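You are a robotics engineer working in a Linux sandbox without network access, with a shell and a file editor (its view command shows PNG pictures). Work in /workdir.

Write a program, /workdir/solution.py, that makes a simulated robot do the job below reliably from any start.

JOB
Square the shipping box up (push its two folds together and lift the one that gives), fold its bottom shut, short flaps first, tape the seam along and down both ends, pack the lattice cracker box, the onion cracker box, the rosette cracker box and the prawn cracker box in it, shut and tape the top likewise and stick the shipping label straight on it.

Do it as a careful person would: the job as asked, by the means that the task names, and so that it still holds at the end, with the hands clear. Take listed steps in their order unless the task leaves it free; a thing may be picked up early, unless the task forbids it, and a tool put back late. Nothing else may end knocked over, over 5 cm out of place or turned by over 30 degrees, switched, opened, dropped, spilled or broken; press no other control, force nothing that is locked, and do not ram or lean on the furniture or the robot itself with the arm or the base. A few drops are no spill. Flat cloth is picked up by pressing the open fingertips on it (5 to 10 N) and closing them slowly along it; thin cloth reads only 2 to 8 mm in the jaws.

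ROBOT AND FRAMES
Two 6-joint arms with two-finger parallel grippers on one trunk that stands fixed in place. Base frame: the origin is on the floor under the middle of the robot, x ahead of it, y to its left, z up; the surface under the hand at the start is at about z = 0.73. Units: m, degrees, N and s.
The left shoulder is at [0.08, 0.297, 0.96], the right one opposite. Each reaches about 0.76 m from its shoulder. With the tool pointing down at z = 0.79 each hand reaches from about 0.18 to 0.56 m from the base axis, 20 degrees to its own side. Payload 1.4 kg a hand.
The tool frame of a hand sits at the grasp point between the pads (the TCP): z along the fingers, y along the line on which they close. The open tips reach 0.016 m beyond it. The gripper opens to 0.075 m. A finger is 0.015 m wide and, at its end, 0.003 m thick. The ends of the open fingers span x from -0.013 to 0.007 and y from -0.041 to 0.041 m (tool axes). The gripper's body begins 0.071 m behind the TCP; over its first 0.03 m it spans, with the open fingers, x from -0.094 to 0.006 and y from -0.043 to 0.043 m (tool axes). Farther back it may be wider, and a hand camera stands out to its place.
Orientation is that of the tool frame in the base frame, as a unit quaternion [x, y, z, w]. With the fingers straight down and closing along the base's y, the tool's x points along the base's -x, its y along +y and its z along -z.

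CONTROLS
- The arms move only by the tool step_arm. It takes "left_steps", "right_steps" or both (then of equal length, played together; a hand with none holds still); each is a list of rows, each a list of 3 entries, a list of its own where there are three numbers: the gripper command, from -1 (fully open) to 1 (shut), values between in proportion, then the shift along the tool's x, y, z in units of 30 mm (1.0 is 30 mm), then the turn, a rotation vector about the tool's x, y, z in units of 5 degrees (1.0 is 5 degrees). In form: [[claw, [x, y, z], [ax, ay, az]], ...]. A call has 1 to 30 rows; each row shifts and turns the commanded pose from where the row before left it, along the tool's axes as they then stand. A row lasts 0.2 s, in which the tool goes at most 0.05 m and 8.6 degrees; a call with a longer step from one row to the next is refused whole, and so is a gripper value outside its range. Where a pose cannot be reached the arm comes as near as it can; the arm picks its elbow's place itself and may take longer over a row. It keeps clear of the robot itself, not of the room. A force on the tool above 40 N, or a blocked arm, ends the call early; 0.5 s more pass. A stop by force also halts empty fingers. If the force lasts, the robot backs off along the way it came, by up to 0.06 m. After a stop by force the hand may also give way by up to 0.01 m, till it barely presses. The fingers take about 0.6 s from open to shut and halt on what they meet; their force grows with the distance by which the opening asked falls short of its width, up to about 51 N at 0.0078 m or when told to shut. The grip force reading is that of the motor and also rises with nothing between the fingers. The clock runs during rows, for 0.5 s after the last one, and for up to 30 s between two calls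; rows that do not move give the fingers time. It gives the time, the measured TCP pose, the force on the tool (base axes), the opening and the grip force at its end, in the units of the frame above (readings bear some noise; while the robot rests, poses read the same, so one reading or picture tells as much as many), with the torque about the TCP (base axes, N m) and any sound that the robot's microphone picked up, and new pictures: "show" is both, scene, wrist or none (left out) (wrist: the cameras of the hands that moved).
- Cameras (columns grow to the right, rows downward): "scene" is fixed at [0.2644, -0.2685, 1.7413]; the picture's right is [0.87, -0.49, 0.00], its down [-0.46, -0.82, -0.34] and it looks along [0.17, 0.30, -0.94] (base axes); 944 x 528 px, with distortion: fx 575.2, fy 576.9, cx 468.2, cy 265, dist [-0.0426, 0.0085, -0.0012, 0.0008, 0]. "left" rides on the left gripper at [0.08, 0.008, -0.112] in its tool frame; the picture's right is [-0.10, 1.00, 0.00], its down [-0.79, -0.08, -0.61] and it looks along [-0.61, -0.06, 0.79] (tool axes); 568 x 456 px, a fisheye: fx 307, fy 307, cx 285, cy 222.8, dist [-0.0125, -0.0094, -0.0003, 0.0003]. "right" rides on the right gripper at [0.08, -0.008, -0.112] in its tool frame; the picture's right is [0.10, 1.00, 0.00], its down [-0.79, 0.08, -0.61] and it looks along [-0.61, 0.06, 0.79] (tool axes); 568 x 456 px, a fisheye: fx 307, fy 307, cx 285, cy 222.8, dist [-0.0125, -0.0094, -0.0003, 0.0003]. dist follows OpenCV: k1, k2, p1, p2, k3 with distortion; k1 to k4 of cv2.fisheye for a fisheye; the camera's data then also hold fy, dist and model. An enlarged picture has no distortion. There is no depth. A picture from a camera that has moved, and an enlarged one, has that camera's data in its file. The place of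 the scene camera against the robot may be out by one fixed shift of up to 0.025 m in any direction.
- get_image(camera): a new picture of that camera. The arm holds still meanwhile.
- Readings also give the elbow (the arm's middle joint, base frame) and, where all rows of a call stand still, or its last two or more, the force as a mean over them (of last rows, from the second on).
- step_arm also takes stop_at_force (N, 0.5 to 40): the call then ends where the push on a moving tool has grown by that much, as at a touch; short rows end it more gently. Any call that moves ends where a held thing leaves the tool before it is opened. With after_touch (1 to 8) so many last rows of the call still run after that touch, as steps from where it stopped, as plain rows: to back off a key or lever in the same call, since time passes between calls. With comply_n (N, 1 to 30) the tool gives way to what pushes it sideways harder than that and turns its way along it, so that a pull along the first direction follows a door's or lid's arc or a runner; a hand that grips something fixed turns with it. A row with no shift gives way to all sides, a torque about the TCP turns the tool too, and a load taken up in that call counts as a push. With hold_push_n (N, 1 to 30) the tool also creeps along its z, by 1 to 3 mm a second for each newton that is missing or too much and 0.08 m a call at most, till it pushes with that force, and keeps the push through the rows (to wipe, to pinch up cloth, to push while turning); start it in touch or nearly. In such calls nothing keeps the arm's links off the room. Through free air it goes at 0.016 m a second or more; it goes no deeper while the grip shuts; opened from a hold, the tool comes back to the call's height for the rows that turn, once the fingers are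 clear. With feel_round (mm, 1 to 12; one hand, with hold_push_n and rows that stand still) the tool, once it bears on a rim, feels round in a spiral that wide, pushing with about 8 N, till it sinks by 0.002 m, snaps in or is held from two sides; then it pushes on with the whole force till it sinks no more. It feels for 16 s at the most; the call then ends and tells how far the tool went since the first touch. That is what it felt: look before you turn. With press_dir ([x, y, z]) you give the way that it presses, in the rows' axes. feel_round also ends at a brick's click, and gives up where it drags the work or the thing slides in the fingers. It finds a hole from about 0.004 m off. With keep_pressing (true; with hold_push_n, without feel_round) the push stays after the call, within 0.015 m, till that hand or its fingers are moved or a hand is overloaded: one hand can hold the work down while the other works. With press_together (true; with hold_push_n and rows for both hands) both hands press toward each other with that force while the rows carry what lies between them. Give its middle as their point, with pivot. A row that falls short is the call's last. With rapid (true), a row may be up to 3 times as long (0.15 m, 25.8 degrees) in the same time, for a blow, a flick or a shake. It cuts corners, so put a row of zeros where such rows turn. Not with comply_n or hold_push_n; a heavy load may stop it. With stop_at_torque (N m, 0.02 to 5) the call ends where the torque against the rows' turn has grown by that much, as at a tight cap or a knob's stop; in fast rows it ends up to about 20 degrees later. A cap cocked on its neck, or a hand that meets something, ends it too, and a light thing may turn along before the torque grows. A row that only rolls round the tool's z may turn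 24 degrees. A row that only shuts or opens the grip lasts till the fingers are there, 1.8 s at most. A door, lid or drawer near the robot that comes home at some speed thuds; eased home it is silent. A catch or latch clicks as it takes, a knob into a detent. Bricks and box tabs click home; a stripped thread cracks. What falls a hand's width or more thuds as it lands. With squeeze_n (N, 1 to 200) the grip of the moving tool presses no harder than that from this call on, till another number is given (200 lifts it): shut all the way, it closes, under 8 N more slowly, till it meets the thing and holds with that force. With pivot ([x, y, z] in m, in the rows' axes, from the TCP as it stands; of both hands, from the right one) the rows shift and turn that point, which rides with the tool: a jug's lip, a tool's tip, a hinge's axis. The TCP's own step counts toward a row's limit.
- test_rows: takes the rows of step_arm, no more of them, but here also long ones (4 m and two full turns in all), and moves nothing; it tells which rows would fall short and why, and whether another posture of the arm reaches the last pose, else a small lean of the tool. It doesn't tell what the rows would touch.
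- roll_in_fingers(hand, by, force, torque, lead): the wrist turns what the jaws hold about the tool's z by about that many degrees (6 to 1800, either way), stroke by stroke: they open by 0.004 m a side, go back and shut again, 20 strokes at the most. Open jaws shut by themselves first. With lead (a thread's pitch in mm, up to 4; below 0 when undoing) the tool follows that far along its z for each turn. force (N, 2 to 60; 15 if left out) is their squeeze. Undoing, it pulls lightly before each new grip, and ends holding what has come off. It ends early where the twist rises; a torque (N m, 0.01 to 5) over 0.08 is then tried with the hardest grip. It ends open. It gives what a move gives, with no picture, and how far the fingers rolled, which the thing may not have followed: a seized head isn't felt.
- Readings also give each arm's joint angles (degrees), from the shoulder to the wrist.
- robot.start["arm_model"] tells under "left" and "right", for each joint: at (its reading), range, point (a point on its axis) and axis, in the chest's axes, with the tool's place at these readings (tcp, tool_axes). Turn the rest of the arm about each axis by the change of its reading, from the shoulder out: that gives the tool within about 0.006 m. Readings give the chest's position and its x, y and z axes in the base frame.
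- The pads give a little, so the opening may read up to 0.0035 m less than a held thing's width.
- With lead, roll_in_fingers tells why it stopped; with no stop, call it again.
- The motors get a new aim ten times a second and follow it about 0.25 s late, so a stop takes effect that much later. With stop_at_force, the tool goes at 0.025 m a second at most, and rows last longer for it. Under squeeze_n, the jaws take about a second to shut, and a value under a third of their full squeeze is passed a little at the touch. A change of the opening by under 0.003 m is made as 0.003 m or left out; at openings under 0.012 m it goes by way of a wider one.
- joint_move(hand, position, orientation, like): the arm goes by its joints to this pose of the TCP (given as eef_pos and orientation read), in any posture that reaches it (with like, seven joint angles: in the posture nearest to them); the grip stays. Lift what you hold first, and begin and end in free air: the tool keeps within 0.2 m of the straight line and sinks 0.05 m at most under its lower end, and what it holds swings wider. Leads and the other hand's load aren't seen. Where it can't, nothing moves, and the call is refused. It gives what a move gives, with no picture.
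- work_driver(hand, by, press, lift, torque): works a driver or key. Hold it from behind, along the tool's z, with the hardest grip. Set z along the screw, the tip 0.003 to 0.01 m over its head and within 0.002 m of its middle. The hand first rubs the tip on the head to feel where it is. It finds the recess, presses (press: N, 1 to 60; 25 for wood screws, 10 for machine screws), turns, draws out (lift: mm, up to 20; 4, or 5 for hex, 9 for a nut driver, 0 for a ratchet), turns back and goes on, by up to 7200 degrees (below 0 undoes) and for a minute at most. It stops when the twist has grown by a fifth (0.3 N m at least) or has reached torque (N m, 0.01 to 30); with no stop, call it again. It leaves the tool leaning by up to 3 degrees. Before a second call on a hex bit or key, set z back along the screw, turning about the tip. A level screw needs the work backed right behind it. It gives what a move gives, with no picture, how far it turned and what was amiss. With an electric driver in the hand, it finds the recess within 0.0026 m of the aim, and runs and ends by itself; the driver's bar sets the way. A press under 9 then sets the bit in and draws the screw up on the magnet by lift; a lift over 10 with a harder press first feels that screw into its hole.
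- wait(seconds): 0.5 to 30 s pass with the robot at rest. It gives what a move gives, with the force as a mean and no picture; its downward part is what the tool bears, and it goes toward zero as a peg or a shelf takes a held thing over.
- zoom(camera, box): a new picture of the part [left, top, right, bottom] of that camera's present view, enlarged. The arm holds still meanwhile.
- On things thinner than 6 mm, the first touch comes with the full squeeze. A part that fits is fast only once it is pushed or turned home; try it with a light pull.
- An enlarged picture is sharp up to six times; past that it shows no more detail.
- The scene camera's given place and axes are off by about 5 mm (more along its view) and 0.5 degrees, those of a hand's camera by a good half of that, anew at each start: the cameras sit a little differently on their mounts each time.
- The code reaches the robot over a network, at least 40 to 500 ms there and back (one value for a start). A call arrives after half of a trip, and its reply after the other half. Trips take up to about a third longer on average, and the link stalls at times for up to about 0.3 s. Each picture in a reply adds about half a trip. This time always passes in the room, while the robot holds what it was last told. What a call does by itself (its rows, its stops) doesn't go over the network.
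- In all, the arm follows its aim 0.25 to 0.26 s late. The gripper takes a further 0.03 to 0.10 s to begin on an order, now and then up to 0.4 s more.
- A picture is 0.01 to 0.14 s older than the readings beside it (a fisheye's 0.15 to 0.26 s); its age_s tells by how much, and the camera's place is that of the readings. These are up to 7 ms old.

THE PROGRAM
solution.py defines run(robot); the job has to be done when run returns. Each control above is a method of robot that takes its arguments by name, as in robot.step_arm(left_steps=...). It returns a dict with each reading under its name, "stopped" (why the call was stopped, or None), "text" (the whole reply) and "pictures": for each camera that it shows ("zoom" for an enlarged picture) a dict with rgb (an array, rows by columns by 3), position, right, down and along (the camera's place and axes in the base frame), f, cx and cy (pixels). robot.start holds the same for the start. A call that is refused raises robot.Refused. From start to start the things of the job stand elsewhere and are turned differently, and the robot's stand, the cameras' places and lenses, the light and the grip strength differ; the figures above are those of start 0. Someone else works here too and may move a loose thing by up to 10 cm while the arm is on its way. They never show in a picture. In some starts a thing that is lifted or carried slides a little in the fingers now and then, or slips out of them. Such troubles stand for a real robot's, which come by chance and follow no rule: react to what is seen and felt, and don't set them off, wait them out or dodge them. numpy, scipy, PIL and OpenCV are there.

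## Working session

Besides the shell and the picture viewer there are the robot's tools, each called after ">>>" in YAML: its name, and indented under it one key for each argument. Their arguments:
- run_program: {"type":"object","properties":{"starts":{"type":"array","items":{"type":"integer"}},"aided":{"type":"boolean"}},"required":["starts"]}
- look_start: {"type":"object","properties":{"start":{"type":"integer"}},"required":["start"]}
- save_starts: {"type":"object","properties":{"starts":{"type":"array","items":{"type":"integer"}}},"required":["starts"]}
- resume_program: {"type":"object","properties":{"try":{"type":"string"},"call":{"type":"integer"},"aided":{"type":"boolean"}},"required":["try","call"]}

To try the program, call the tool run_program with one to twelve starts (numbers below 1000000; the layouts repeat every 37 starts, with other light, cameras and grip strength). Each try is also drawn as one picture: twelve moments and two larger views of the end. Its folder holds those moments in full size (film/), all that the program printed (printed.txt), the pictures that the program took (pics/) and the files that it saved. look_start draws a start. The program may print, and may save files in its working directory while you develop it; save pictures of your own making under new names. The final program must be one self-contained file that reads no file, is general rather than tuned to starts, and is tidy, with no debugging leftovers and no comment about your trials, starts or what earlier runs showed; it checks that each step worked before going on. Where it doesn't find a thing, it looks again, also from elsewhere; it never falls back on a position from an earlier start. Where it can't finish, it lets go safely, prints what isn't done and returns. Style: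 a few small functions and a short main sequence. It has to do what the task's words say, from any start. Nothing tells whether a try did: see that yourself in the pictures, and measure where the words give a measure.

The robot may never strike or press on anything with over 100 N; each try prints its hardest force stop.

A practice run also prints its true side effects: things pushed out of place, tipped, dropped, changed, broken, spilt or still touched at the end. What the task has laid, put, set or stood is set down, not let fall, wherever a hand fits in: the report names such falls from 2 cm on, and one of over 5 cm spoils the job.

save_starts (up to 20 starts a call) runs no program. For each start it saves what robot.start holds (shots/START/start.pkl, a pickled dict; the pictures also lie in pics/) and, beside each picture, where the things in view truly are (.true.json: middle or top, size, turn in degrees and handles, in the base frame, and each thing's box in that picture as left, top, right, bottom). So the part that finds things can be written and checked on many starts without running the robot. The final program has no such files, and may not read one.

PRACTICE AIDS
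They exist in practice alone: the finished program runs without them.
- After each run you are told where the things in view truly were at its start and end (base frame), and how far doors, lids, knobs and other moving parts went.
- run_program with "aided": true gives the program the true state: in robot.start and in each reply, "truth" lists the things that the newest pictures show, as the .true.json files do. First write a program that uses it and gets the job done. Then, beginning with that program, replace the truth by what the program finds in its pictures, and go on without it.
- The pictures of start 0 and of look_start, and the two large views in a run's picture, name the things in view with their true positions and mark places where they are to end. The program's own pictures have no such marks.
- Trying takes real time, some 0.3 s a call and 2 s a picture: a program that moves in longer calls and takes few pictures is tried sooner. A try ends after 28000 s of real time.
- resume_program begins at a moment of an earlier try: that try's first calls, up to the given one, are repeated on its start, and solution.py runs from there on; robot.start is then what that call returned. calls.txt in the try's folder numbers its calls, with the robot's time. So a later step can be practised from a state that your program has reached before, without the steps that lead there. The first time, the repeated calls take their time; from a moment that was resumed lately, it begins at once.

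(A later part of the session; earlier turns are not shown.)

```bash
cd /workdir; cat src/c_vision.py src/d_scene.py
```

```text
# ---------------------------------------------------------------- seeing
# A model is an array of faces, each (middle, half side, half side), and the colour that each face has.

def ramp(v, zero, one):
    return np.clip((v - zero) / (one - zero), 0, 1)


COLOURS = dict(  # of a = ln(red / green), b = ln(green / blue) and v = ln(brightness), each less the table's
    card=lambda a, b, v: ramp(a + 0.5 * b, 0.1, 0.2) * ramp(b, -0.02, 0.06),
    table=lambda a, b, v: ramp(abs(a), 0.12, 0.08) * ramp(b - a, -0.035, -0.01) * ramp(b, 0.25, 0.15) * ramp(v, -0.9, -0.6),
    beyond=lambda a, b, v: 1 - COLOURS["table"](a, b, v),
    paper=lambda a, b, v: ramp(b - a, -0.04, -0.07) * ramp(abs(a + 0.035), 0.085, 0.05) * ramp(v, -0.8, -0.6),
    label=lambda a, b, v: COLOURS["paper"](a, b, v) * ramp(v, -0.55, -0.35),
    feeder=lambda a, b, v: np.maximum(COLOURS["dark"](a, b, v), COLOURS["paper"](a, b, 0) * ramp(v, -0.35, -0.55)),
    band=lambda a, b, v: ramp(b - a, -0.03, -0.07) * ramp(abs(a - 0.11), 0.24, 0.17) * ramp(abs(b), 0.16, 0.09) * ramp(v, -1, -0.7),
    lattice=lambda a, b, v: ramp(a, 0.28, 0.42) * ramp(b - 0.3 * a, 0, 0.1),
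    onion=lambda a, b, v: ramp(b - a, 0.15, 0.35) * ramp(a, -0.04, -0.14),
    rosette=lambda a, b, v: ramp(a - b, 0.25, 0.45) * ramp(b + 0.25 * a, 0, -0.07),
    prawn=lambda a, b, v: ramp(-a - b, 0.32, 0.52) * ramp(b, -0.1, -0.25),
    red=lambda a, b, v: ramp(a - np.maximum(1.5 * b, -2 * b), 0.2, 0.4),
    roll=lambda a, b, v: ramp(a + b, 0.35, 0.55) * ramp(b - 0.5 * a, 0, 0.1),
    dark=lambda a, b, v: ramp(v, -0.7, -1) * ramp(np.hypot(a, b), 0.3, 0.22))


def camera_pose(picture):
    u, _, v = np.linalg.svd(np.array([picture["right"], picture["down"], picture["along"]]).T)
    return pose(picture["position"], u @ v)


class View:
    """A picture, its camera's pose, how uncertain that is, and which pixels the robot leaves free."""

    def __init__(self, picture, T, spread, tone=0.):
        self.picture, self.T, self.spread = picture, T, np.repeat(spread, 3)
        logs = np.log(cv2.GaussianBlur(picture["rgb"].astype(np.float32), (0, 0), 1.1) + 4)
        self.tones = np.stack([logs[..., 0] - logs[..., 1], logs[..., 1] - logs[..., 2], logs.mean(-1)], -1) - np.float32(tone)
        self.size = np.array(logs.shape[1::-1])
        self.free = np.ones(logs.shape[:2], np.float32)

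    def pixels(self, P):
        """Where points, given in the camera's frame, show in the picture."""
        p = self.picture
        k = p.get("dist", np.zeros(5))
        if p.get("model") == "fisheye":
            r = length(P[:, :2]) + 1e-12
            t = np.minimum(np.arctan2(r, P[:, 2]), 1.5)
            xy = P[:, :2] * (t * np.polyval(np.r_[k[::-1], 1], t * t) / r)[:, None]
        else:
            xy = np.clip(P[:, :2] / np.maximum(P[:, 2:], 1e-3), -1.6, 1.6)
            r = (xy * xy).sum(1, keepdims=True)
            xy = xy * (1 + k[0] * r + k[1] * r * r + 2 * xy @ [[k[3]], [k[2]]]) + r * [k[3], k[2]]
        return xy * [p["f"], p.get("fy", p["f"])] + [p["cx"], p["cy"]]

    def hide(self, points):
        P = place(inverse(self.T), points)
        P = P[P[:, 2] > 0.1 * length(P)]
        if len(P) > 2:
            cv2.fillConvexPoly(self.free, cv2.convexHull(self.pixels(P).astype(np.int32)), 0)

    def without(self, blocks):
        """A copy in which these blocks count as hidden."""
        view = copy.copy(self)
        view.free = self.free.copy()
        for T, half in blocks:
            view.hide(place(T, grid(*[np.linspace(-1, 1, 4)] * 3) * half))
        return view

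    def shows(self, P):
        """The share of the points that fall on free pixels."""
        uv = self.pixels(place(inverse(self.T), P))
        u, v = uv[((uv > 0) & (uv < self.size)).all(1)].astype(int).T
        return self.free[v, u].sum() / len(P)

    def hide_arm(self, arm, own):
        """Marks what an arm covers; of the camera's own arm, the gripper and the rim of the lens."""
        centres, radii = arm.spheres()
        parts = [range(18), (18, 19, 22, 23), (20, 21), (24, 25, 26), range(26, 31)] * (not own) + [range(31, len(radii))]
        ball = unit(grid(*[(-1, 1e-3, 1)] * 3))
        for part in map(list, parts):
            self.hide((centres[part, None] + (radii[part, None, None] + 0.012 * (not own)) * ball).reshape(-1, 3))
        if own:
            gap = arm.width / 2
            hulls = [[(x, side * y, z) for back, z, thick in ((-0.015, 0.018, 0.006), (-0.055, -0.025, 0.014), (-0.094, -0.07, 0.03))
                      for x in (0.009, back) for y in (gap - 0.003, gap + thick)] for side in (1, -1)]
            for P in map(np.array, hulls + [grid((0.008, -0.094), (-0.05, 0.05), (-0.069, -0.11))]):
                self.hide(place(self.T @ inverse(arm.mount), ((2 * P[:, None] + P) / 3).reshape(-1, 3)))
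            v, u = np.indices(self.free.shape)
            self.free *= np.hypot(u - self.picture["cx"], v - self.picture["cy"]) < 295

    def colour(self, name):
        return COLOURS[name](*np.moveaxis(self.tones, -1, 0)).astype(np.float32)

    def usable(self, colours):
        """Dark pixels count as hidden by the robot unless something dark is sought."""
        return self.free if "feeder" in colours else self.free * (1 - self.colour("dark"))

    def layers(self, colours):
        return [self.colour(name) for name in colours] + [self.tones[..., 2].copy(), self.usable(colours)]


def moved(T, faces):
    out = faces @ T[:3, :3].T
    out[:, 0] += T[:3, 3]
    return out


def first_hit(faces, rays):
    """For each ray from the origin, the face that it meets first, or -1."""
    k = np.linalg.inv(faces.transpose(0, 2, 1) + 1e-9 * EYE) @ rays.T
    inside = (np.abs(k[:, 1:]) < k[:, :1]).all(1)
    return np.where(inside.any(0), np.where(inside, k[:, 0], 0).argmax(0), -1)


def border(faces, step):
    """Points round each face: its number, the weights of its three rows, and the row that runs along there."""
    rows = []
    for (k, face), i, side in itertools.product(enumerate(faces), (1, 2), (-1, 1)):
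        n = int(np.clip(2 * length(face[i]) / step, 2, 24))
        along = np.c_[(np.arange(n) + 0.5) / n * 2 - 1, np.full(n, side)]
        rows.append(np.c_[np.full(n, k), np.ones(n), np.roll(along, i - 1, 1), np.full(n, i)])
    rows = np.vstack(rows)
    return rows[:, 0].astype(int), rows[:, 1:4], rows[:, 4].astype(int)


class Edges:
    """The borders of a model that one view shows, and how their pixels move with the model's parameters."""

    def __init__(self, view, shapes, step, colour, spacing):
        faces = shapes[0]
        k, weights, row = border(faces, spacing)
        P, along = np.einsum("ni,nij->nj", weights, faces[k]), unit(faces[k, row])
        inward = unit(np.cross(P, along))
        inward *= 0.0015 * np.sign(((faces[k, 0] - P) * inward).sum(1, keepdims=True))
        uv = view.pixels(P)
        seen = (first_hit(faces, P + inward) == k) & (P[:, 2] > 0.02) & ((uv > 2) & (uv < view.size - 3)).all(1)
        k, weights, P, along, inward, uv = (v[seen] for v in (k, weights, P, along, inward, uv))
        behind = first_hit(faces, P - inward)
        self.view, self.uv, self.face, self.colour = view, uv, k, colour[k]
        self.outline = (behind < 0) | (colour[behind] != colour[k])
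        normal = unit((view.pixels(P + 1e-3 * along) - uv)[:, ::-1] * [1, -1] + 1e-12)
        across = ((view.pixels(P + inward) - uv) * normal).sum(1)
        self.normal, self.scale = normal * np.sign(across)[:, None], np.abs(across) / 0.0015 + 1
        self.motion = np.stack([(view.pixels(np.einsum("ni,nij->nj", weights, s[k])) - uv) / step for s in shapes[1:]], -1)
        self.slope = np.einsum("ni,nip->np", self.normal, self.motion)

    def strength(self, uv, layers, gap):
        """How much the pixels uv look like these borders."""
        def sample(p):
            p = np.clip(p, 0, self.view.size - 1).astype(np.float32)
            values = np.array([cv2.remap(layer, p, None, cv2.INTER_LINEAR) for layer in layers])
            return np.take_along_axis(values, self.colour[None, None], 0)[0], values[-2], values[-1]

        (inside, light, free), (outside, shade, free_too) = sample(uv + gap * self.normal), sample(uv - gap * self.normal)
        crease = 0.4 * inside * np.minimum(np.abs(light - shade) / 0.15, 1)
        return np.minimum(free, free_too) * np.where(self.outline, inside - outside, crease)


class Fit:
    """Fits shape(x), an array of faces, to views, starting at most reach off.

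    Leaves x, the nudges of the cameras, the covariance of both, how many points of the outline were found,
    and their share of those that should have been.
    """

    def __init__(self, shape, colours, guess, spread, views, reach=0.02, spacing=0.012):
        self.shape, self.views, self.spacing, self.n = shape, views, spacing, len(guess)
        names = sorted(set(colours))
        self.colour = np.array([names.index(name) for name in colours])
        self.guess = np.r_[guess, np.zeros(6 * len(views))]
        self.spread = np.concatenate([spread] + [view.spread for view in views])
        self.state, self.information = np.zeros(len(self.guess)), np.eye(len(self.guess))
        self.layers = {view: view.layers(names) for view in views}
        while reach > 0.002:
            self.scatter(reach)
            reach *= 0.55
        for window in (0.005, 0.004, 0.003, 0.002):
            self.polish(window)
        values = self.guess + self.state * self.spread
        self.x, self.nudges = values[:self.n], values[self.n:].reshape(-1, 6)
        self.covariance = np.linalg.inv(self.information) * np.outer(self.spread, self.spread)

    def edges(self):
        values = self.guess + self.spread * (self.state + 1e-3 * np.eye(len(self.state) + 1, len(self.state), -1))
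        shapes = [self.shape(v[:self.n]) for v in values[:self.n + 1]]
        found = []
        for i, view in enumerate(self.views):
            own = self.n + 6 * i + np.arange(6)
            eyes = [inverse(nudged(view.T, values[j, own])) for j in np.r_[0, own + 1]]
            edge = Edges(view, [moved(eyes[0], s) for s in shapes] + [moved(eye, shapes[0]) for eye in eyes[1:]],
                         1e-3, self.colour, self.spacing)
            columns = np.eye(len(self.state))[np.r_[np.arange(self.n), own]]
            edge.motion, edge.slope = edge.motion @ columns, edge.slope @ columns
            found += [edge] * (len(edge.uv) > 3)
        return found

    def scatter(self, reach):
        """Tries random changes of about this size on blurred pictures and keeps the best."""
        edges = self.edges()
        if not edges:
            return
        slope = np.vstack([e.slope / e.scale[:, None] for e in edges])
        stiffness, modes = np.linalg.eigh(slope.T @ slope / len(slope) * 4 / reach ** 2)
        modes = modes / np.sqrt(1 + np.abs(stiffness)) * (stiffness > 0.05)
        gaps = [max(1.2, 0.3 * reach * np.median(e.scale)) for e in edges]
        blurred = [[cv2.GaussianBlur(m, (0, 0), 0.7 * gap) for m in self.layers[e.view]] for e, gap in zip(edges, gaps)]
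        best = np.zeros(len(self.state))
        for size in (1, 0.6, 0.35):
            tries = best + size * RANDOM.normal(size=(300, len(best))) @ modes.T * (np.arange(300) > 0)[:, None]
            score = sum(e.strength(e.uv + np.moveaxis(e.motion @ tries.T, -1, 0), layers, gap).sum(1)
                        for e, layers, gap in zip(edges, blurred, gaps))
            best = tries[np.argsort(0.004 * len(slope) * ((self.state + tries) ** 2).sum(1) - score)[:8]].mean(0)
        self.state += best

    def polish(self, window):
        """Pulls each border point to the strongest edge beside it, by weighted least squares."""
        self.information, pull = np.eye(len(self.state)), -self.state
        self.hits, self.sought = np.zeros((2, len(self.colour)))
        for e in self.edges():
            offsets = np.linspace(-1, 1, 25)[:, None] * np.maximum(window * e.scale, 2)
            strength = e.strength(e.uv + offsets[..., None] * e.normal, self.layers[e.view], 1.5)
            peak = np.maximum(strength - 0.7 * strength.max(0), 0) + 1e-9
            offset, noise = (peak * offsets).sum(0) / peak.sum(0), 0.7 + 0.001 * e.scale
            weight = np.maximum(strength.max(0), 0) / (1 + (offset / noise / 1.5) ** 2) / noise ** 2 / 3
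            self.information += e.slope.T @ (weight[:, None] * e.slope)
            pull = pull + e.slope.T @ (weight * offset)
            u, v = np.clip(e.uv + np.array([[[-3]], [[3]]]) * e.normal, 0, e.view.size - 1).astype(int).T
            counts = e.outline & (self.layers[e.view][-1][v, u].min(1) > 0.5)
            np.add.at(self.sought, e.face, counts)
            np.add.at(self.hits, e.face, counts & (strength.max(0) > 0.3))
        self.state += np.linalg.solve(self.information, pull)
        self.share = self.hits.sum() / (self.sought.sum() + 5)


def search(views, model, z, spots, penalty=0.4, samples=150):
    """Yields spots at which the model's colours, seen from above, match the views, the best first."""
    faces, colours = model
    area, eye, cell, corner = length(np.cross(faces[:, 1], faces[:, 2])), np.array([-0.1, 0.01, 2]), 0.004, np.array([-0.3, -1.2])
    k = RANDOM.choice(len(faces), 3000, p=area / area.sum())
    P = np.einsum("ni,nij->nj", np.c_[np.ones(len(k)), RANDOM.uniform(-1, 1, (len(k), 2))], faces[k])
    top = np.flatnonzero(first_hit(moved(pose(-eye), faces), P - eye) == k)[:samples]
    groups, maps = [(colours[face], round(height / 0.03)) for face, height in zip(k[top], P[top, 2])], []
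    cells = grid(np.arange(1.5, 400, 4), np.arange(1.5, 500, 4), [0]) * cell + [*corner, z]
    for group in sorted(set(groups)):
        Q, match = P[top][[g == group for g in groups]], 0
        for view in views:
            uv = view.pixels(place(inverse(view.T), cells + Q[:, 2].mean() * Z)).astype(np.float32).reshape(100, 125, 2)
            evidence = ((1 + penalty) * view.colour(group[0]) - penalty) * view.usable(colours)
            match = match + cv2.remap(evidence, cv2.resize(uv, (500, 400)), None, cv2.INTER_LINEAR)
        maps.append((Q[:, :2], cv2.GaussianBlur(np.clip(match, -penalty, 1), (0, 0), 1.0)))

    def score(spots):
        total = 0
        for Q, match in maps:
            ij = np.round((spin(2, spots[:, 2])[:, :2, :2] @ Q.T + (spots[:, :2] - corner)[..., None]) / cell).astype(int)
            total = total + match[np.clip(ij[:, 0], 0, 399), np.clip(ij[:, 1], 0, 499)].sum(1)
        return total

    scores = score(spots)
    while scores.max() > -samples:
        spot = spots[scores.argmax()]
        scores[(length(spots[:, :2] - spot[:2]) < 0.05) & (abs(wrapped(spots[:, 2] - spot[2])) < 40)] = -samples
        near = spot + grid(*[np.linspace(-1, 1, 7)] * 3) * [0.015, 0.015, 12]
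        yield near[score(near).argmax()]


# ---------------------------------------------------------------- the things' shapes

def brick(half, centre=(0, 0, 0)):
    H = np.diag(half)
    return np.array([[s * H[i] + centre, H[i - 1], H[i - 2]] for i in range(3) for s in (1, -1)])
< truncated lines 271-314 >
... -0.02), (0.36, 0.6, 0.02)),
    leaflet=(model(([[LEAF, 0.21 * Y, LEAF]], "paper")), TABLE, (0.1, 0, 0.13), (0.105, 0.215, 0.14)),
    flat=(model((moved(LYING, carton(2)), "card")), 0.7365, (0, 0, 0), (0.192, 0.13, 0.006)),
    label=(model((sheet(0, 0, 0.057, 0.038), "label"), (brick((0.055, 0.06, 0.037), (0.03, 0, -0.038)), "feeder")),
           0.805, (0.015, 0, -0.037), (0.073, 0.061, 0.038)),
    gun=(model((brick((0.064, 0.01, 0.0135), 0.002 * Z), "red"), (disc(HUB + 0.026 * Z, 0.035), "red"),
               (disc(HUB + 0.025 * Z, 0.051), "roll"), (DRUM, "roll")), 0.759, (0.09, 0.012, 0), (0.156, 0.066, 0.03)),
    **{name: (cracker_model(name), 0.749, (0, 0, 0), (0.0425, 0.027, 0.019)) for name in CRACKERS})


# ---------------------------------------------------------------- what is where

class Scene:
    """The cameras' calibration and the frames of the things on the table."""

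    def __init__(self, rig):
        self.rig, self.at, self.home, self.tone, self.box = rig, {}, {}, {}, None
        self.eye, self.eye_spread = camera_pose(rig.robot.start["pictures"]["scene"]), (0.5, 0.012)

    def blocks(self, *but):
        """The room that the things and the two walls beside the table take; until they are known, all but the nearest room."""
        if not self.at:
            return [(pose(R=spin(2, heading)) @ pose((distance + 0.1, 0, 1)), np.array([0.1, 1.5, 1]))
                    for heading, distance in ((-45, 0.62), (0, 0.62), (45, 0.6), (90, 0.45))] + [(pose((0.5, 0, TABLE)), np.array([1, 1, 0.085]))]
        blocks = [(T @ pose(THINGS[name][2]), np.array(THINGS[name][3]))
                  for name, T in self.at.items() if name not in but + ("table",)]
        walls = [((0, 0.72, 0.5), (1.5, 0.1, 1)), ((0.48, 0, 0.5), (0.1, 1.5, 1))] * ("walls" not in but)
        blocks += self.box.blocks() if self.box and "box" not in but else []
        return blocks + [(self.at["table"] @ pose(p), np.array(half)) for p, half in walls]

    def rate(self, frames, outline, goals, but=()):
        """Scores frames of a thing by its room on the table and by how easy the hands' goals at it are.

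        A goal may hold several poses, of which the easiest counts, or several stages of those.
        """
        blocks, P = self.blocks(*but), place(frames, outline) * [1, 1, 0] + 0.75 * Z
        inside = -block_gap(P, 0, (self.at["table"], np.array([0.362, 0.603, 1])))
        score = 500 * np.min([block_gap(P, 0, block) for block in blocks] + [inside + 0.03], (0, 2))
        for arm, goal in goals:
            good = score > -10
            score[good] = np.minimum(score[good], arm.ease(frames[good, None, None], goal, blocks, 0.04).min(1).max(1))
        return score

    def views(self, target):
        """Pictures from the scene camera and from each hand whose camera faces the target."""
        arms = [arm for arm in self.rig.arms if unit(place(inverse(arm.pose @ arm.mount), target))[2] > 0.6]
        return [self.view(arm) for arm in [None] + arms]

    def transit(self, arm, goal, width=None, but=(), **options):
        self.rig.transit(arm, goal, self.blocks(*but), width, **options)

    def view(self, arm=None, spread=(0.6, 0.0025)):
        """A new picture from a hand's camera or, with no arm, from the scene camera."""
        name = arm.name if arm else "scene"
        picture = self.rig.robot.get_image(camera=name)["pictures"][name]
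        view = View(picture, arm.pose @ arm.mount if arm else self.eye, spread if arm else self.eye_spread, self.tone.get(name, 0.))
        for each in self.rig.arms:
            view.hide_arm(each, each is arm)
        return view

    def balance(self, name, views):
        """Takes the tone of the bare table as a camera's zero."""
        tones = []
        for view in views:
            uv = view.pixels(place(inverse(view.T), grid(np.arange(0.36, 0.62, 0.005), np.arange(-0.5, 0.2, 0.005), [TABLE])))
            u, v = uv[((uv > 0) & (uv < view.size)).all(1)].astype(int).T
            tones += list(view.tones[v, u][view.free[v, u] > 0.5])
        tones = np.array([t for t in tones if t[1] - t[0] > 0.05])
        check(len(tones) > 100, "the %s camera does not show the table" % name)
        self.tone[name] = np.median(tones[tones[:, 2] > np.percentile(tones[:, 2], 90) - 0.3], 0)
        for view in views:
            view.tones -= self.tone[name]

    def everywhere(self, name):
        """The spots on the table at which a thing may lie."""
        if name == "leaflet":
            spots = grid(np.arange(-0.05, 0.19, 0.015), np.arange(-0.3, 0.3, 0.015), range(-25, 26, 5))
        else:
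            step, turn, most = dict(flat=(0.025, 10, 180), gun=(0.018, 9, 180), label=(0.014, 15, 75)).get(name, (0.014, 24, 180))
            spots = grid(np.arange(-0.38, 0.3, step), np.arange(-0.6, 0.6, step), range(-most, most, turn))
        return np.c_[place(self.at["table"], spots * [1, 1, 0])[:, :2], spots[:, 2] + heading_of(self.at["table"])]

    def find(self, name, views, spots=None):
        """Looks for a thing at the spots, or all over the table, and notes its frame if it shows well enough."""
        (faces, colours), z, middle, half = THINGS[name]
        others, fits = self.blocks(name, "walls"), []
        bare = [view.without(others) for view in views]
        for spot in itertools.islice(search(bare, (faces, colours), z, self.everywhere(name) if spots is None else spots), 4):
            T = level(spot, z) @ pose(middle)
            seeing = [view.without([(B, size) for B, size in others if length((B - view.T)[:3, 3]) < length((T - view.T)[:3, 3])])
                      for view in views]
            seeing.sort(key=lambda view: -view.shows(place(T, grid(*[(-1, 0, 1)] * 3) * half)) / (0.6 + length((T - view.T)[:3, 3])))
            fits.append(Fit(lambda x: moved(level(x, z), faces), colours, spot, (0.02, 0.02, 15), seeing[:5], max(0.012, max(half) / 6), 0.008))
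            if len(fits) > (name in CRACKERS) and max(fit.share for fit in fits) > 0.7:
                break
        fit = max(fits, key=lambda fit: fit.share * (fit.covariance[2, 2] < 2.5 ** 2))
        if fit.share < 0.5 or fit.covariance[2, 2] > 2.5 ** 2:
            return False
        self.at[name] = level(fit.x, z)
        if name == "flat" and self.slit_shade(views, 1) > self.slit_shade(views, -1):
            self.at[name] = level(fit.x + [0, 0, 180], z)
        return True

    def recheck(self, name):
        """Looks at a thing again before it is touched, and returns how far it is from where it was."""
        before = self.at[name]
        views = self.views(before[:3, 3])
        near = grid(*[np.linspace(-1, 1, 5)] * 3) * [0.015, 0.015, 8] + spot_of(before)
        around = grid(*[np.arange(-0.13, 0.13, 0.013)] * 2, range(-180, 180, 12)) + spot_of(before)
        self.find(name, views, near) or self.find(name, views, around) or self.seek(name)
        return apart(self.at[name], before)

    def slit_shade(self, views, side):
        """How dark it is where the flat box's upper flaps would part; that is nearer to the fold that stays down."""
        shade = 0
        for view in views:
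            lines = grid(np.arange(0.018, 0.043, 0.002) * side, np.r_[-0.12:-0.06:0.01, 0.07:0.13:0.01], [0.002])
            u, v = np.clip(view.pixels(place(inverse(view.T) @ self.at["flat"], lines)), 0, view.size - 1).astype(int).T
            light, seen = view.tones[v, u, 2].reshape(13, -1), (view.free[v, u] > 0.5).reshape(13, -1).all(0)
            shade += ((light.max(0) - light.min(0)) * seen).sum()
        return shade

    def whole(self, names):
        """A model of the named things as they stand."""
        return model(*[(moved(self.at[n], faces[None]), colour) for n in names for faces, colour in zip(*THINGS[n][0])])

    def refine(self, views):
        """Fits all known things to the views at once; the first view is the scene camera's, which is corrected too."""
        names = list(self.at)
        fit = Fit(lambda x: np.vstack([moved(level(spot, THINGS[n][1]), THINGS[n][0][0]) for n, spot in zip(names, x.reshape(-1, 3))]),
                  self.whole(names)[1], np.concatenate([spot_of(self.at[n]) for n in names]), (0.02, 0.02, 5) * len(names), views, 0)
        self.at = {n: level(spot, THINGS[n][1]) for n, spot in zip(names, fit.x.reshape(-1, 3))}
        self.eye = views[0].T = nudged(views[0].T, fit.nudges[0])

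    def postures(self, arm, count, targets, liked=()):
        """Unlike poses of a hand from which its camera shows the targets, and from some of them the liked points."""
        share = RANDOM.uniform(size=(6, 6000))
        R = down(arm.side * (45 - 135 * share[0]), 65 * share[1]) @ spin(2, 220 * share[2] - 110)
        T = pose(np.c_[0.15 + 0.4 * share[3], arm.side * (0.55 * share[4] - 0.1), 0.88 + 0.14 * share[5]], R)
        rays = unit(place(inverse(T @ arm.mount), np.array([*targets, *liked])))
        seen = (rays[..., 2] > 0.72) & (rays[..., 1] < 0.2)
        T = T[(arm.margin(T) > 10) & seen[:, :len(targets)].all(1) & (seen.all(1) | (RANDOM.uniform(size=len(T)) < 0.03))]
        T = T[arm.clearance(T, self.blocks(), OPEN, self.rig.other(arm).spheres(), 0.8) > 0.04]
        check(len(T), "the %s hand has no room to look" % arm.name)
        q, chosen = arm.ik(T), [0]
        while len(chosen) < count:
            chosen.append(length(q[:, None] - q[chosen]).min(1).argmax())
        return T[sorted(set(chosen), key=lambda i: q[i, 5])]

    def calibrate(self, shots, names, rounds):
        """Finds the joints' offsets and the cameras' seats from hand pictures of these things, which it shifts to suit."""
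        faces, colours = self.whole(names)
        spread = np.r_[([2] * 5 + [3] + [0.3] * 3 + [0.003] * 3) * 2, 0.03, 0.03, 3]
        z = np.r_[np.concatenate([np.r_[arm.offset, arm.seat] for arm in self.rig.arms]), 0, 0, 0] / spread

        def predicted(z, arm, q):
            own = (z * spread)[12 * (arm.side < 0):][:12]
            return inverse(level((z * spread)[24:], 0)) @ arm.fk(q + own[:6]) @ arm.camera @ nudged(pose(), own[6:])

        for reach, start in rounds:
            sights = []
            for arm, q, view in shots:
                view.T, view.spread = predicted(z, arm, q), np.repeat(start, 3)
                fit = Fit(lambda x: faces, colours, [], [], [view], reach, 0.02)
                weight = np.linalg.cholesky(np.linalg.inv(fit.covariance + np.diag(np.repeat((0.35, 0.0015), 3) ** 2))).T
                sights += [(arm, q, nudged(view.T, fit.nudges[0]), weight)] * bool(fit.share > 0.55)
            z = least_squares(lambda z: np.concatenate([z] + [w @ difference(predicted(z, arm, q), T) for arm, q, T, w in sights]),
                              z, loss="soft_l1", f_scale=1.5, max_nfev=10).x
        world = level((z * spread)[24:], 0)
        self.eye, self.at = world @ self.eye, {name: world @ T for name, T in self.at.items()}
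        for arm, q, view in shots:
            view.T, view.spread = world @ predicted(z, arm, q), np.repeat((0.6, 0.0025), 3)
        for arm, own in zip(self.rig.arms, (z * spread)[:24].reshape(2, 12)):
            check(sum(sight[0] is arm for sight in sights) > 1, "the %s camera does not show the things" % arm.name)
            change, arm.offset, arm.seat = own[:6] - arm.offset, own[:6], own[6:]
            arm.q, arm.aim = arm.q + change, arm.fk(arm.ik(arm.aim) + change)

    def park(self, arm):
        """Folds an arm up out of the way."""
        self.transit(arm, arm.fk(np.array([5 if arm.side > 0 else -65, -35, 110, 65, 90, 0])))

    def watch(self, arm):
        """Takes a hand aside, to where its camera overlooks the work."""
        self.transit(arm, pose((0.31, 0.36 * arm.side - 0.06, 0.98), down(-50 * arm.side, 12)))

    def look_around(self):
        """Pictures from each hand in unlike postures, and one from the scene camera with the arms pieced out."""
        shots, overviews = [], []
        for arm in self.rig.arms:
            self.park(arm)
        for arm, far in zip(self.rig.arms, ((0.5, 0.2, TABLE), (0.3, -0.45, TABLE))):
            for i, T in enumerate(self.postures(arm, 7, [(0.43, -0.16, TABLE)], [far])):
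                self.transit(arm, T)
                self.rig.grip(arm, OPEN, 1)
                shots.append((arm, arm.q, self.view(arm)))
                overviews += [self.view()] if i % 2 == 0 else []
            self.balance(arm.name, [view for owner, _, view in shots if owner is arm])
            self.park(arm)
        overview = self.view()
        for view in overviews:
            overview.tones = np.where(overview.free[..., None] > 0, overview.tones, view.tones)
            overview.free = np.maximum(overview.free, view.free)
        self.balance("scene", [overview])
        return shots, overview

    def survey(self):
        """Finds everything, and calibrates the arms and cameras on the way."""
        shots, overview = self.look_around()
        views = [overview] + [view for _, _, view in shots]
        spots = grid(np.arange(0.3, 0.85, 0.02), np.arange(-0.55, 0.1, 0.02), range(-60, 20, 3))
        self.at["table"] = level(next(search(views, TABLE_RIM, TABLE, spots, 1, 400)), TABLE)
        self.at["flat"] = level(next(search(views, *THINGS["flat"][:2], self.everywhere("flat"), 1)), THINGS["flat"][1])
        self.calibrate(shots, ["flat"], ((0.05, (3, 0.015)), (0.02, (1.5, 0.007))))
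        faces, colours = self.whole(["flat"])
        overview.T = nudged(overview.T, Fit(lambda x: faces, colours, [], [], [overview], 0.04).nudges[0])
        spot = next(search(views, TABLE_RIM, TABLE, spots, 1, 400))
        self.at["table"] = level(Fit(lambda x: moved(level(x, TABLE), THINGS["table"][0][0]), ["table"], spot, (0.03, 0.03, 3), views, 0, 0.03).x, TABLE)
        missing = [name for name in list(THINGS)[1:] if not self.find(name, views)]
        self.refine(views)
        self.calibrate(shots, [name for name in self.at if name not in ("table", "leaflet")], ((0.008, (1, 0.005)),))
        overview.T = self.eye
        self.refine(views)
        self.eye_spread = (0.08, 0.001)
        for name in missing:
            self.find(name, views) or self.seek(name)
        self.home = dict(self.at)

    def seek(self, name):
        """Looks for a thing again, from the scene camera and with the hands over one part of the table after another."""
        for arm, across in ((self.rig.right, -0.4), (self.rig.left, 0.4), (self.rig.right, -0.1), (self.rig.left, 0.1)):
            if len(arm.held) == 0:
                views = []
                for T in self.postures(arm, 2, [place(self.at["table"], (-0.2, across, 0))]):
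                    self.rig.transit(arm, T, self.blocks(name))
                    views.append(self.view(arm))
                self.park(arm)
                if self.find(name, views + [self.view()]):
                    return
        raise Trouble("the %s was not found" % name)
```

```bash
cd /workdir; sed -n 268,323p src/c_vision.py; cat src/e_poses.py src/f_box.py
```

```text
def brick(half, centre=(0, 0, 0)):
    H = np.diag(half)
    return np.array([[s * H[i] + centre, H[i - 1], H[i - 2]] for i in range(3) for s in (1, -1)])


def sheet(x, y, half_x, half_y, z=0.):
    return np.array([[(x, y, z), half_x * X, half_y * Y]])


def disc(centre, radius):
    return np.array([[centre + 1e-6 * k * Z, radius * toward(30 * k), 0.268 * radius * toward(30 * k + 90)] for k in range(6)])


def model(*parts):
    return np.vstack([faces for faces, _ in parts]), [colour for faces, colour in parts for _ in faces]


def carton(shear=90, upper=(0, 0, 0, 0), lower=(0, 0, 0, 0)):
    """The box's faces: for the left, right, near and far wall in turn, the wall, its upper and its lower flap."""
    across, faces = toward(shear), []
    walls = ((-0.111 * X, -across, 0.081, 0.047), (0.111 * X, across, 0.081, 0.047),
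             (-0.081 * across, X, 0.111, 0.051), (0.081 * across, -X, 0.111, 0.051))
    for (middle, run, half, hinge), *angles in zip(walls, upper, lower):
        faces.append([middle, half * run, hinge * Z])
        for end, (along, inward, _) in zip((Z, -Z), toward(angles)):
            out = 0.04 * (along * end + inward * np.cross(Z, run))
            faces.append([middle + hinge * end + out, (half - 0.003) * run, out])
    return np.array(faces)


def cracker_model(colour):
    return model((np.delete(brick((0.0425, 0.027, 0.019)), 4, 0), colour), (sheet(0, -0.0065, 0.0425, 0.0205, 0.019), colour),
                 (sheet(0, 0.0205, 0.0425, 0.0065, 0.019), "band"))


def rim(x, y):
    return np.vstack([sheet(s * x, 0, 0.03, y) for s in (1, -1)] + [sheet(0, s * y, x, 0.03) for s in (1, -1)])


CRACKERS = ("lattice", "onion", "rosette", "prawn")
HUB, ROLLER = np.array([0.1245, 0.026, 0]), np.array([0.229, -0.034, 0])
DRUM = np.array([[HUB + 0.051 * toward(a), 0.0137 * toward(a + 90), 0.025 * Z] for a in range(0, 360, 30)])
LEAF = 0.149 * spin(1, 27)[:, 2]
LYING = pose(R=spin(0, 90))
TABLE_RIM = model((rim(0.33, 0.57), "table"), (rim(0.39, 0.63), "beyond"))
THINGS = dict(  # model, height of its frame, and the middle and half sizes of the room that it takes
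    table=(model((sheet(0, 0, 0.362, 0.603), "table")), TABLE, (0, 0, -0.02), (0.36, 0.6, 0.02)),
    leaflet=(model(([[LEAF, 0.21 * Y, LEAF]], "paper")), TABLE, (0.1, 0, 0.13), (0.105, 0.215, 0.14)),
    flat=(model((moved(LYING, carton(2)), "card")), 0.7365, (0, 0, 0), (0.192, 0.13, 0.006)),
    label=(model((sheet(0, 0, 0.057, 0.038), "label"), (brick((0.055, 0.06, 0.037), (0.03, 0, -0.038)), "feeder")),
           0.805, (0.015, 0, -0.037), (0.073, 0.061, 0.038)),
    gun=(model((brick((0.064, 0.01, 0.0135), 0.002 * Z), "red"), (disc(HUB + 0.026 * Z, 0.035), "red"),
               (disc(HUB + 0.025 * Z, 0.051), "roll"), (DRUM, "roll")), 0.759, (0.09, 0.012, 0), (0.156, 0.066, 0.03)),
    **{name: (cracker_model(name), 0.749, (0, 0, 0), (0.0425, 0.027, 0.019)) for name in CRACKERS})



# ---------------------------------------------------------------- hand poses in the box's frame
# Side 1 is the left hand and the left end of the box, side -1 the right.

STANDING, UPRIGHT = 0.861, 0.786
LID = 0.055


def inward(side):
    return 90 - 90 * side


def flap_grip(side, wall, angle=0., along=0.065, pitch=40):
    """A grip on the near (-1) or far (1) upper flap, by the end on this side."""
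    hinge = pose((0, 0.082 * wall, 0.051), spin(0, wall * angle))
    return hinge @ pose((-side * along, 0, 0.06), down(inward(side), pitch))


def end_grip(side, angle=0.):
    """A grip on the very end of the far flap, which leaves the box's top free."""
    return flap_grip(side, 1, angle, 0.092, 74)


def on_flap(heading, angle, reach, aside, lean, tilt=0.):
    """Fingertips on the outside of the upper flap that folds toward the heading."""
    hinge = (-0.11, 0, 0.047) if heading % 180 == 0 else (-0.082, 0, 0.051)
    point = spin(2, heading) @ (hinge + spin(1, angle) @ [-0.002, 0, reach])
    return tip_at(point + aside, spin(0, tilt) @ down(heading, lean), np.interp(angle, (30, 90), (SLANTED_EDGE, STRAIGHT_EDGE)))


def on_short_flap(side, angle, aside=0.):
    """Two fingertips, which take a short flap down into the box."""
    stages = (0, 45, 80, 100, 140, 165)
    reach, y, lean, tilt = (np.interp(angle, stages, values) for values in (
        (0.062, 0.067, 0.063, 0.061, 0.058, 0.058), (aside, 0.6 * aside, 0, 0.004, 0.012, 0.012),
        (28, 36, 38, 38, 24, 10), (12, 12, 7, 7, 12, 12)))
    return on_flap(inward(side), angle, reach, y * Y, lean, tilt)


def holding_short_flap(angle):
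    """The right hand's shut fingers, which keep to the near half of their flap."""
    reach, y, lean = (np.interp(angle, (0, 45, 60, 95), values) for values in (
        (0.062, 0.067, 0.065, 0.054), (0, 0, -0.009, -0.02), (30, 38, 40, 48)))
    return on_flap(180, angle, reach, y * Y, lean)


def on_near_flap(angle):
    reach, x, lean = (np.interp(angle, (0, 50, 85), values) for values in ((0.062, 0.065, 0.056), (0, 0, 0.04), (22, 38, 40)))
    return on_flap(90, angle, reach, x * X, lean)


def on_far_flap(angle, width):
    """The left hand's far finger on the far flap; its other finger comes down on the near flap."""
    reach = np.interp(angle, (30, 90), (0.064, 0.06)) * toward(angle)
    return tip_at((-0.055, 0.082 - reach[1] - width / 2, 0.053 + reach[0]), down(0, 45), 0.003)


def on_right_wall(shear):
    return tip_at((0.112, -0.08, 0.022) + 0.125 * toward(shear), down(172, 60), SLANTED_EDGE)


def on_lid(z):
    """The left hand flat on the far flap, out of the tape gun's way."""
    return tip_at((-0.02, 0.058, LID + z), down(-55, 72), STRAIGHT_EDGE)


def rolling(x, z, tilt, y=0.):
    """The gun's frame with its roller at x, y and z over the lid, and the handle leading to the left by tilt."""
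    R = spin(1, -tilt) @ np.array([[0, 1, 0], [0, 0, -1], [-1, 0, 0]])
    return pose(np.array([x, y, LID + z]) - R @ ROLLER, R)


def in_box(x, y, z, lean=0.):
    """The left hand with a cracker box whose middle is at x, y, z."""
    return pose((x, y, z), spin(0, lean)) @ CRACKER_GRIP


def clamps(side):
    """Shut fingers on a long wall: for each stage of turning the box over, poses to choose from.

    They stand nearly square to the wall, since slanted fingertips slide on card.
    """
    slant, roll = grid((30, 60, 90), range(-15, 106, 20)).T
    R = spin(1, slant) @ down(-76 * side, 90)
    return np.array([tip_at((-0.012, 0.084 * side, z), R @ spin(2, side * (slant - roll + 68 - turn))) for z, turn in (
        (-0.04, 0), (0.01, 15), (0.028, 45), (0.028, 75), (0.028, 105), (0.015, 135), (-0.012, 135), (-0.037, 135))])


def at_fold(side, x):
    """In the flat box's frame: shut fingers on the table beside a fold, in two slants to choose from."""
    return tip_at((-side * x, -0.01, -0.0065), spin(0, (15, 28)) @ spin(1, -side * (16 + 2 * side)) @ down(90), STRAIGHT_EDGE)


def pressing(arm, P):
    """In the base frame: fingertips on points, leaning as their distance from the shoulder asks."""
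    d = P - arm.axis
    pitch = np.interp(length(d[..., :2]), (0.3, 0.6, 0.7), (5, 35, 55))
    return tip_at(P, down(np.degrees(np.arctan2(d[..., 1], d[..., 0])), pitch), STRAIGHT_EDGE)


def flat_hand(pitch, roll=1):
    """Fingers that point along x and close vertically."""
    return down(0, pitch) @ spin(2, 90 * roll)


LIFTING_GRIP = flap_grip(1, 1, 0, 0.05, 45)
SCOOP = [shifted(pose((0, 0.082, 0.131), spin(0, -33)) @ pose((0, -0.082, -0.131)) @ LIFTING_GRIP, d)
         for d in ((0, 0.008, 0.032), (0, 0, 0), (0, 0.005, 0), (-0.03, 0.12, -0.03))]
CRACKER_GRIP = pose((0.018, 0, 0.003), down(0, 43))
TAPING_GRIP = pose((0.04, 0, -0.004), down(180, -10))

# ---------------------------------------------------------------- the shipping box

FOOTPRINT = grid((-0.11, -0.04, 0.04, 0.11), (-0.08, 0, 0.08), [0])
LEFT, RIGHT, NEAR, FAR = range(4)


def skew(shear, wall):
    """From the middle of a sheared box to the frame that fits its near (-1) or far (1) wall."""
    return pose(0.081 * wall * (toward(shear) - Y))


def best_frame(scene, z, liked, turns, goals, outline=FOOTPRINT, but=(), enough=14):
    """A frame for the box at which the goals are easy, as near to the liked spot as may be, and its score."""
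    spots = grid(np.arange(0.26, 0.6, 0.012), np.arange(-0.34, 0.12, 0.012), liked[2] + np.array(turns))
    frames = level(spots, z)
    score = scene.rate(frames, outline, goals, but + ("box",))
    best = (np.minimum(score, enough) - length((spots - liked) * [25, 25, 0.12])).argmax()
    return frames[best], score[best]


class Box:
    """The opened box: the frame of its middle, its shear, and the angles of its upper and lower flaps."""

    def __init__(self, scene, T, shear):
        self.scene, self.rig, self.T, self.shear = scene, scene.rig, T, shear
        self.upper, self.lower = np.zeros((2, 4))
        self.grip = None
        scene.box = self

    @property
    def empty(self):
        return self.lower.max() < 45

    def wall(self, wall):
        return self.T @ skew(self.shear, wall)

    def faces(self):
        return carton(self.shear, self.upper, self.lower)

    def blocks(self):
        return [(pose(middle, frame(np.cross(a, b), a)), np.array([length(a), length(b), 0.002]))
                for middle, a, b in moved(self.T, self.faces())]

    def fit(self, views, lost, reach, shear, bend):
        """Fits the frame, the shear and the upper flaps to views; returns the share of the outline that shows."""
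        if lost:
            spots = grid(*[np.arange(-0.14, 0.14, 0.013)] * 2, range(-40, 41, 8)) + self.T[:3, 3] * [1, 1, 0]
            spot = next(search(views, model((moved(pose(R=self.T[:3, :3]), self.faces()), "card")), self.T[2, 3], spots, 1))
            self.T, reach = level(spot, self.T[2, 3]) @ pose(R=self.T[:3, :3]), 0.02
        near = self.wall(-1)
        fit = Fit(lambda x: moved(nudged(near, x[:6]) @ skew(x[6], 1), carton(x[6], x[7:], self.lower)), ["card"] * 12,
                  np.r_[np.zeros(6), self.shear, self.upper],
                  np.r_[1 + 4 * lost, 1 + 4 * lost, 400 * reach, reach, reach, 0.003 + 0.008 * lost, shear, np.broadcast_to(bend, 4)], views, reach)
        self.shear, self.upper = fit.x[6], fit.x[7:]
        self.T = nudged(near, fit.x[:6] * [0, 0, 1, 1, 1, 0]) @ skew(self.shear, 1)
        return fit.share

    def look(self, reach=0.015, shear=2, bend=5, or_else=()):
        """Corrects what is known of the box from pictures, and returns how far it is from where it was.

        or_else lists other states that it may be in.
        """
        views, before, tried = self.scene.views(self.T[:3, 3]), self.T, []
        for lost in (False, True):
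            for state in ({}, *or_else):
                box = copy.copy(self)
                vars(box).update(state)
                tried.append((box.fit(views, lost, reach, shear, bend) - 0.04 * (lost + bool(state)), box))
            share, box = max(tried, key=lambda pair: pair[0])
            if share > (0.45 if lost else 0.58):
                vars(self).update(vars(box))
                return length(self.T[:3, 3] - before[:3, 3])
        raise Trouble("the box is not where it should be")

    def take(self, arm, wall, grip):
        """Grips the near or far upper flap; grip gives the hand's pose for the flap's angle."""
        def goal():
            return self.wall(wall) @ grip(self.upper[FAR if wall > 0 else NEAR])

        for _ in range(4):
            away = self.way_off(arm, goal())
            self.scene.transit(arm, shifted(goal(), away), 0.06)
            if self.look() > 0.02:
                continue
            self.rig.settle({arm: shifted(goal(), 0.6 * away)}, tries=1)
            self.rig.settle({arm: goal()})
            self.rig.grip(arm, 0, 4, squeeze_n=200)
            if arm.width > 0.001:
                return self.hold(arm, wall)
            self.leave(arm)
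        raise Trouble("the %s hand got no grip on the flap" % arm.name)

    def hold(self, arm, wall):
        self.grip = arm, wall, inverse(self.wall(wall)) @ arm.pose

    def leave(self, arm):
        self.rig.grip(arm, 0.052, 2)
        self.rig.go({arm: shifted(arm.pose, self.way_off(arm, arm.pose))}, speed=0.02)

    def way_off(self, arm, T):
        """The shift that takes open fingers off a flap: back along them as far as the arm can, else out past its edge."""
        ways = np.array([(0.07, 0.035), (0.04, 0.05), (0.015, 0.06), (-0.005, 0.07)]) @ [-T[:3, 2], self.T[:3, 2]]
        return arm.easiest(pose(), shifted(T, ways), self.scene.blocks("box"))[0][:3, 3] - T[:3, 3]

    def carry(self, goal, lift=0.006):
        """Takes the box by the flap that is held to a new frame, with its lowest edge lift above the table."""
        arm, wall, grip = self.grip
        grip, faces = skew(self.shear, wall) @ grip, self.faces()
        corners = (grid([1], (-1, 1), (-1, 1)) @ faces).reshape(-1, 3)
        way = [blend(self.T, goal, share) for share in np.linspace(0, 1, 7)]
        way = [raised(B, TABLE + lift - place(B, corners)[:, 2].min()) for B in way]
        arm.carry(None, 1.2, inverse(grip)[:3, 3])
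        for stage in (way[:3], way[3:5], way[5:]):
            self.rig.go({arm: [B @ grip for B in stage]}, learn=0.6, speed=0.015, turn=5)
        arm.carry(None)
        self.rig.settle({arm: goal @ grip}, learn=0.6)
        check(arm.width > 0.001, "the box slipped out of the %s hand" % arm.name)
        self.T = raised(goal, 0)


def next_slide(scene, F, goal, outline, points):
    """The best stage on the way from frame F to the goal, and the points at which the hands press for that."""
    rig, blocks = scene.rig, scene.blocks("box")
    way = spot_of(goal) - spot_of(F)
    way[2] = wrapped(way[2])
    steps = np.vstack([way, grid(*[np.arange(-0.12, 0.13, 0.02)] * 2, range(-36, 37, 9))])
    frames = level(spot_of(F) + steps * np.linspace(0, 1, 4)[:, None, None], F[2, 3])
    room = np.array([scene.rate(stage, outline, [], ("box",)) for stage in frames])
    fine = (room.min(0) > min(2, room[0, 0] - 3)) & (np.abs(steps) < (0.15, 0.15, 46)).all(1)
    for i in np.argsort(length((steps - way) * [1, 1, 0.003]) + ~fine)[:200]:
        P = place(frames[:, i], points)
        easy = [np.minimum(arm.ease(pose(), pressing(arm, P), blocks, 0.02).min(0), 10) for arm in rig.arms]
        score = np.minimum(easy[0][:, None], easy[1]) * ((P[:, :, None, 1] - P[:, None, :, 1]).min(0) > 0.115)
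        if score.max() > 4:
            pair = np.unravel_index((score + 15 * length(points[:, None] - points) * (score > 4)).argmax(), score.shape)
            return frames[1:, i], dict(zip(rig.arms, points[list(pair)]))
    raise Trouble("the box cannot be slid to where it is needed")


def slide(box, liked, turns, goals, outline, points, lying=pose()):
    """Slides the flat or the closed box, under two pressing hands, to where the goals at it are easy."""
    scene, rig = box.scene, box.rig
    goal, best = best_frame(scene, box.T[2, 3], liked, turns, goals, outline, enough=12)

    def hands(F, z=0., force=0.):
        return {arm: (raised(pressing(arm, place(F, point)), z), -force * Z) for arm, point in chosen.items()}

    for _ in range(7):
        F = box.T @ inverse(lying)
        if scene.rate(F[None], outline, goals, ("box",))[0] > min(7, best - 3) or apart(F, goal) < 0.018:
            return
        frames, chosen = next_slide(scene, F, goal, outline, points)
        for arm, (T, _) in hands(F, 0.015).items():
            scene.transit(arm, backed(T, 0.03), 0.02)
        if box.look(0.015, 0.1, 0.1) > 0.02:
            continue
        rig.go(hands(box.T @ inverse(lying), 0.015), speed=0.015)
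        rig.go(hands(box.T @ inverse(lying), 0, 5), learn=0.6, touching=rig.arms, speed=0.007)
        for F in frames:
            rig.go(hands(F, 0, 5), learn=0.6, touching=rig.arms, speed=0.01)
        box.T = F @ lying
        for _ in range(4):
            box.look(0.025, 0.1, 0.1)
            lack = difference(frames[-1] @ lying, box.T)
            if apart(frames[-1] @ lying, box.T) < 0.01 or length(lack[3:]) > 0.05:
                break
            F = nudged(F, lack)
            rig.go(hands(F, 0, 5), learn=0.3, touching=rig.arms, speed=0.007)
            box.T = nudged(box.T, lack / 2)
        rig.go({arm: [arm.pose, backed(arm.pose, 0.06)] for arm in rig.arms}, speed=0.015)
        box.look(0.02, 0.1, 0.1)


# ---------------------------------------------------------------- squaring up

FLAT_OUTLINE = grid(np.linspace(-0.19, 0.19, 7), np.linspace(-0.13, 0.13, 5), [0])
PRISED = pose((-0.02, 0, 0)) @ LYING @ skew(2, -1) @ skew(25, 1)


def opening_goals(rig):
    return [(rig.left, (at_fold(1, 0.214), 20 * X - 6 * Z)), (rig.right, at_fold(-1, 0.22)),
            (rig.right, shifted(at_fold(-1, 0.06), 0.16 * Z))] + [(rig.left, PRISED @ skew(25, 1) @ T) for T in SCOOP]


def prise(box):
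    """Pushes the flat box's two folds together and lifts the right one, so that the box stays a little open."""
    scene, rig, (left, right) = box.scene, box.rig, box.rig.arms
    F = box.T @ inverse(LYING)
    pin, pusher = (arm.easiest(F, at_fold(arm.side, 0.217), scene.blocks("box"), 0)[0] for arm in rig.arms)
    scene.transit(left, F @ raised(pin, 0.05), 0)
    scene.transit(right, F @ raised(pusher, 0.05), 0)
    if box.look(0.015, 0.1, 0.1) > 0.02:
        return
    F = box.T @ inverse(LYING)
    rig.settle({left: raised(pin, 0.02), right: raised(pusher, 0.02)}, F)
    rig.go({left: raised(pin, -0.014), right: raised(pusher, -0.014)}, F, speed=0.005)
    pin, pusher = (pose((inverse(F) @ arm.pose)[:3, 3], T[:3, :3]) for arm, T in ((left, pin), (right, pusher)))

    def push(stages):
        """Stages are the force and the height of the right hand; returns how far that is from where it landed."""
        rig.go({left: [(pin, 0.9 * max(force, 3) * X - 6 * Z) for force, _ in stages],
                right: [(shifted(pusher, (x + 0.016 * (force == 0), 0, z)), -force * X) for force, z in stages]}, F, speed=0.01)
        return (inverse(F) @ right.pose - pusher)[[0, 2], 3]

    rig.go({left: [(pin, -6 * Z), (pin, 3 * X - 6 * Z)], right: [raised(pusher, 0.008), shifted(pusher, (-0.075, 0, 0.006))]}, F, speed=0.012)
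    x, bias = (inverse(F) @ right.pose - pusher)[[0, 2], 3] - [0, 0.006]
    for height in (0.007, 0.005, 0.009, 0.003, 0.006, 0.008):
        for _ in range(4):
            reached, z = push([(0, height - bias), (4, height - bias)])
            bias += z - height
            if abs(z - height) < 0.001:
                break
        x = reached
        if x - push([(10, height), (12, height + 0.025), (26, height + 0.03), (24, height + 0.07)])[0] > 0.025:
            arc = [shifted(pusher, (x - 0.162, 0, 0) + 0.162 * toward(angle)[[0, 2, 1]]) for angle in (55, 80, 60, 45, 28)]
            rig.go({left: (pin, 4 * X - 6 * Z), right: [(T, -4 * X) for T in arc[:2]] + arc[2:]}, F, speed=0.015)
            break
        push([(12, height), (0, height)])
    rig.go({left: [pin, shifted(pin, (-0.02, 0, 0.1))], right: shifted(inverse(F) @ right.pose, (0.03, 0, 0.05))}, F, speed=0.015)
    box.look(0.02, 6, 2, [dict(T=F @ PRISED, shear=25)])


def unfold(box):
    for _ in range(6):
        x, y, heading = spot_of(box.T)
        slide(box, (x, y, np.clip(wrapped(heading + 90), -20, 15) - 90), range(-42, 43, 6), opening_goals(box.rig),
              FLAT_OUTLINE, grid((-0.15, -0.08, 0.08, 0.15), (-0.08, 0, 0.08), [0.004]), LYING)
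        prise(box)
        if box.shear > 12:
            return
        box.shear, box.upper, box.T = 2, np.zeros(4), level(spot_of(box.T), THINGS["flat"][1]) @ LYING
    raise Trouble("the flat box would not open")


def stand_up(box):
    """Takes the lying box by the flap on top and stands it on its top flaps."""
    scene, rig, left = box.scene, box.rig, box.rig.left
    grip = LIFTING_GRIP
    scene.watch(rig.right)
    goal, _ = best_frame(scene, STANDING, (0.44, -0.08, -70), range(-30, 61, 10),
                         [(left, raised(skew(42, 1) @ grip, z)) for z in (0, 0.05)] + [(left, skew(42, -1) @ flap_grip(1, -1))],
                         FOOTPRINT @ [X, toward(42), Z])
    for _ in range(3):
        scene.transit(left, raised(box.wall(1) @ SCOOP[0], 0.05), 0.064)
        if box.look(0.015, 4, 2) < 0.02:
            break
    for T in SCOOP[:2]:
        rig.settle({left: T}, box.wall(1))
    left.jaws = 0
    rig.go({left: SCOOP[2]}, box.wall(1), hold=5, squeeze_n=6)
    rig.go({left: SCOOP[3]}, box.wall(1), speed=0.012)
    rig.grip(left, 0, squeeze_n=200)
    check(left.width > 0.001, "the left hand got no grip on the flap")
    box.shear, box.grip = 42, (left, 1, grip)
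    box.T = left.pose @ inverse(skew(42, 1) @ grip)
    box.carry(goal, 0.03)
    box.leave(left)
    box.look(0.02, 10)


def square(box):
    """Bends the walls' creases past square, so that they spring back by little."""
    rig, (left, right), B = box.rig, box.rig.arms, box.wall(-1)
    held, start = inverse(B) @ left.pose, shifted(on_right_wall(box.shear), 0.05 * X)
    lifted = [raised(on_right_wall(shear), 0.025) for shear in (60, 85, 100, 114, 95, 75, 60)]
    box.scene.transit(right, B @ raised(start, 0.025), 0)
    rig.settle({left: raised(held, 0.025)}, B)
    rig.go({right: lifted[:3]}, B, speed=0.015)
    rig.settle({left: raised(held, 0.025), right: lifted[3]}, B)
    rig.go({left: raised(held, 0.025), right: lifted[4:]}, B, speed=0.015)
    rig.settle({left: raised(held, -0.003), right: shifted(lifted[-1], 0.03 * X)}, B)
    box.shear, box.T = 68, B @ skew(68, 1)
    box.look(0.015, 8)
    check(box.shear > 52, "the box did not stay square")
```

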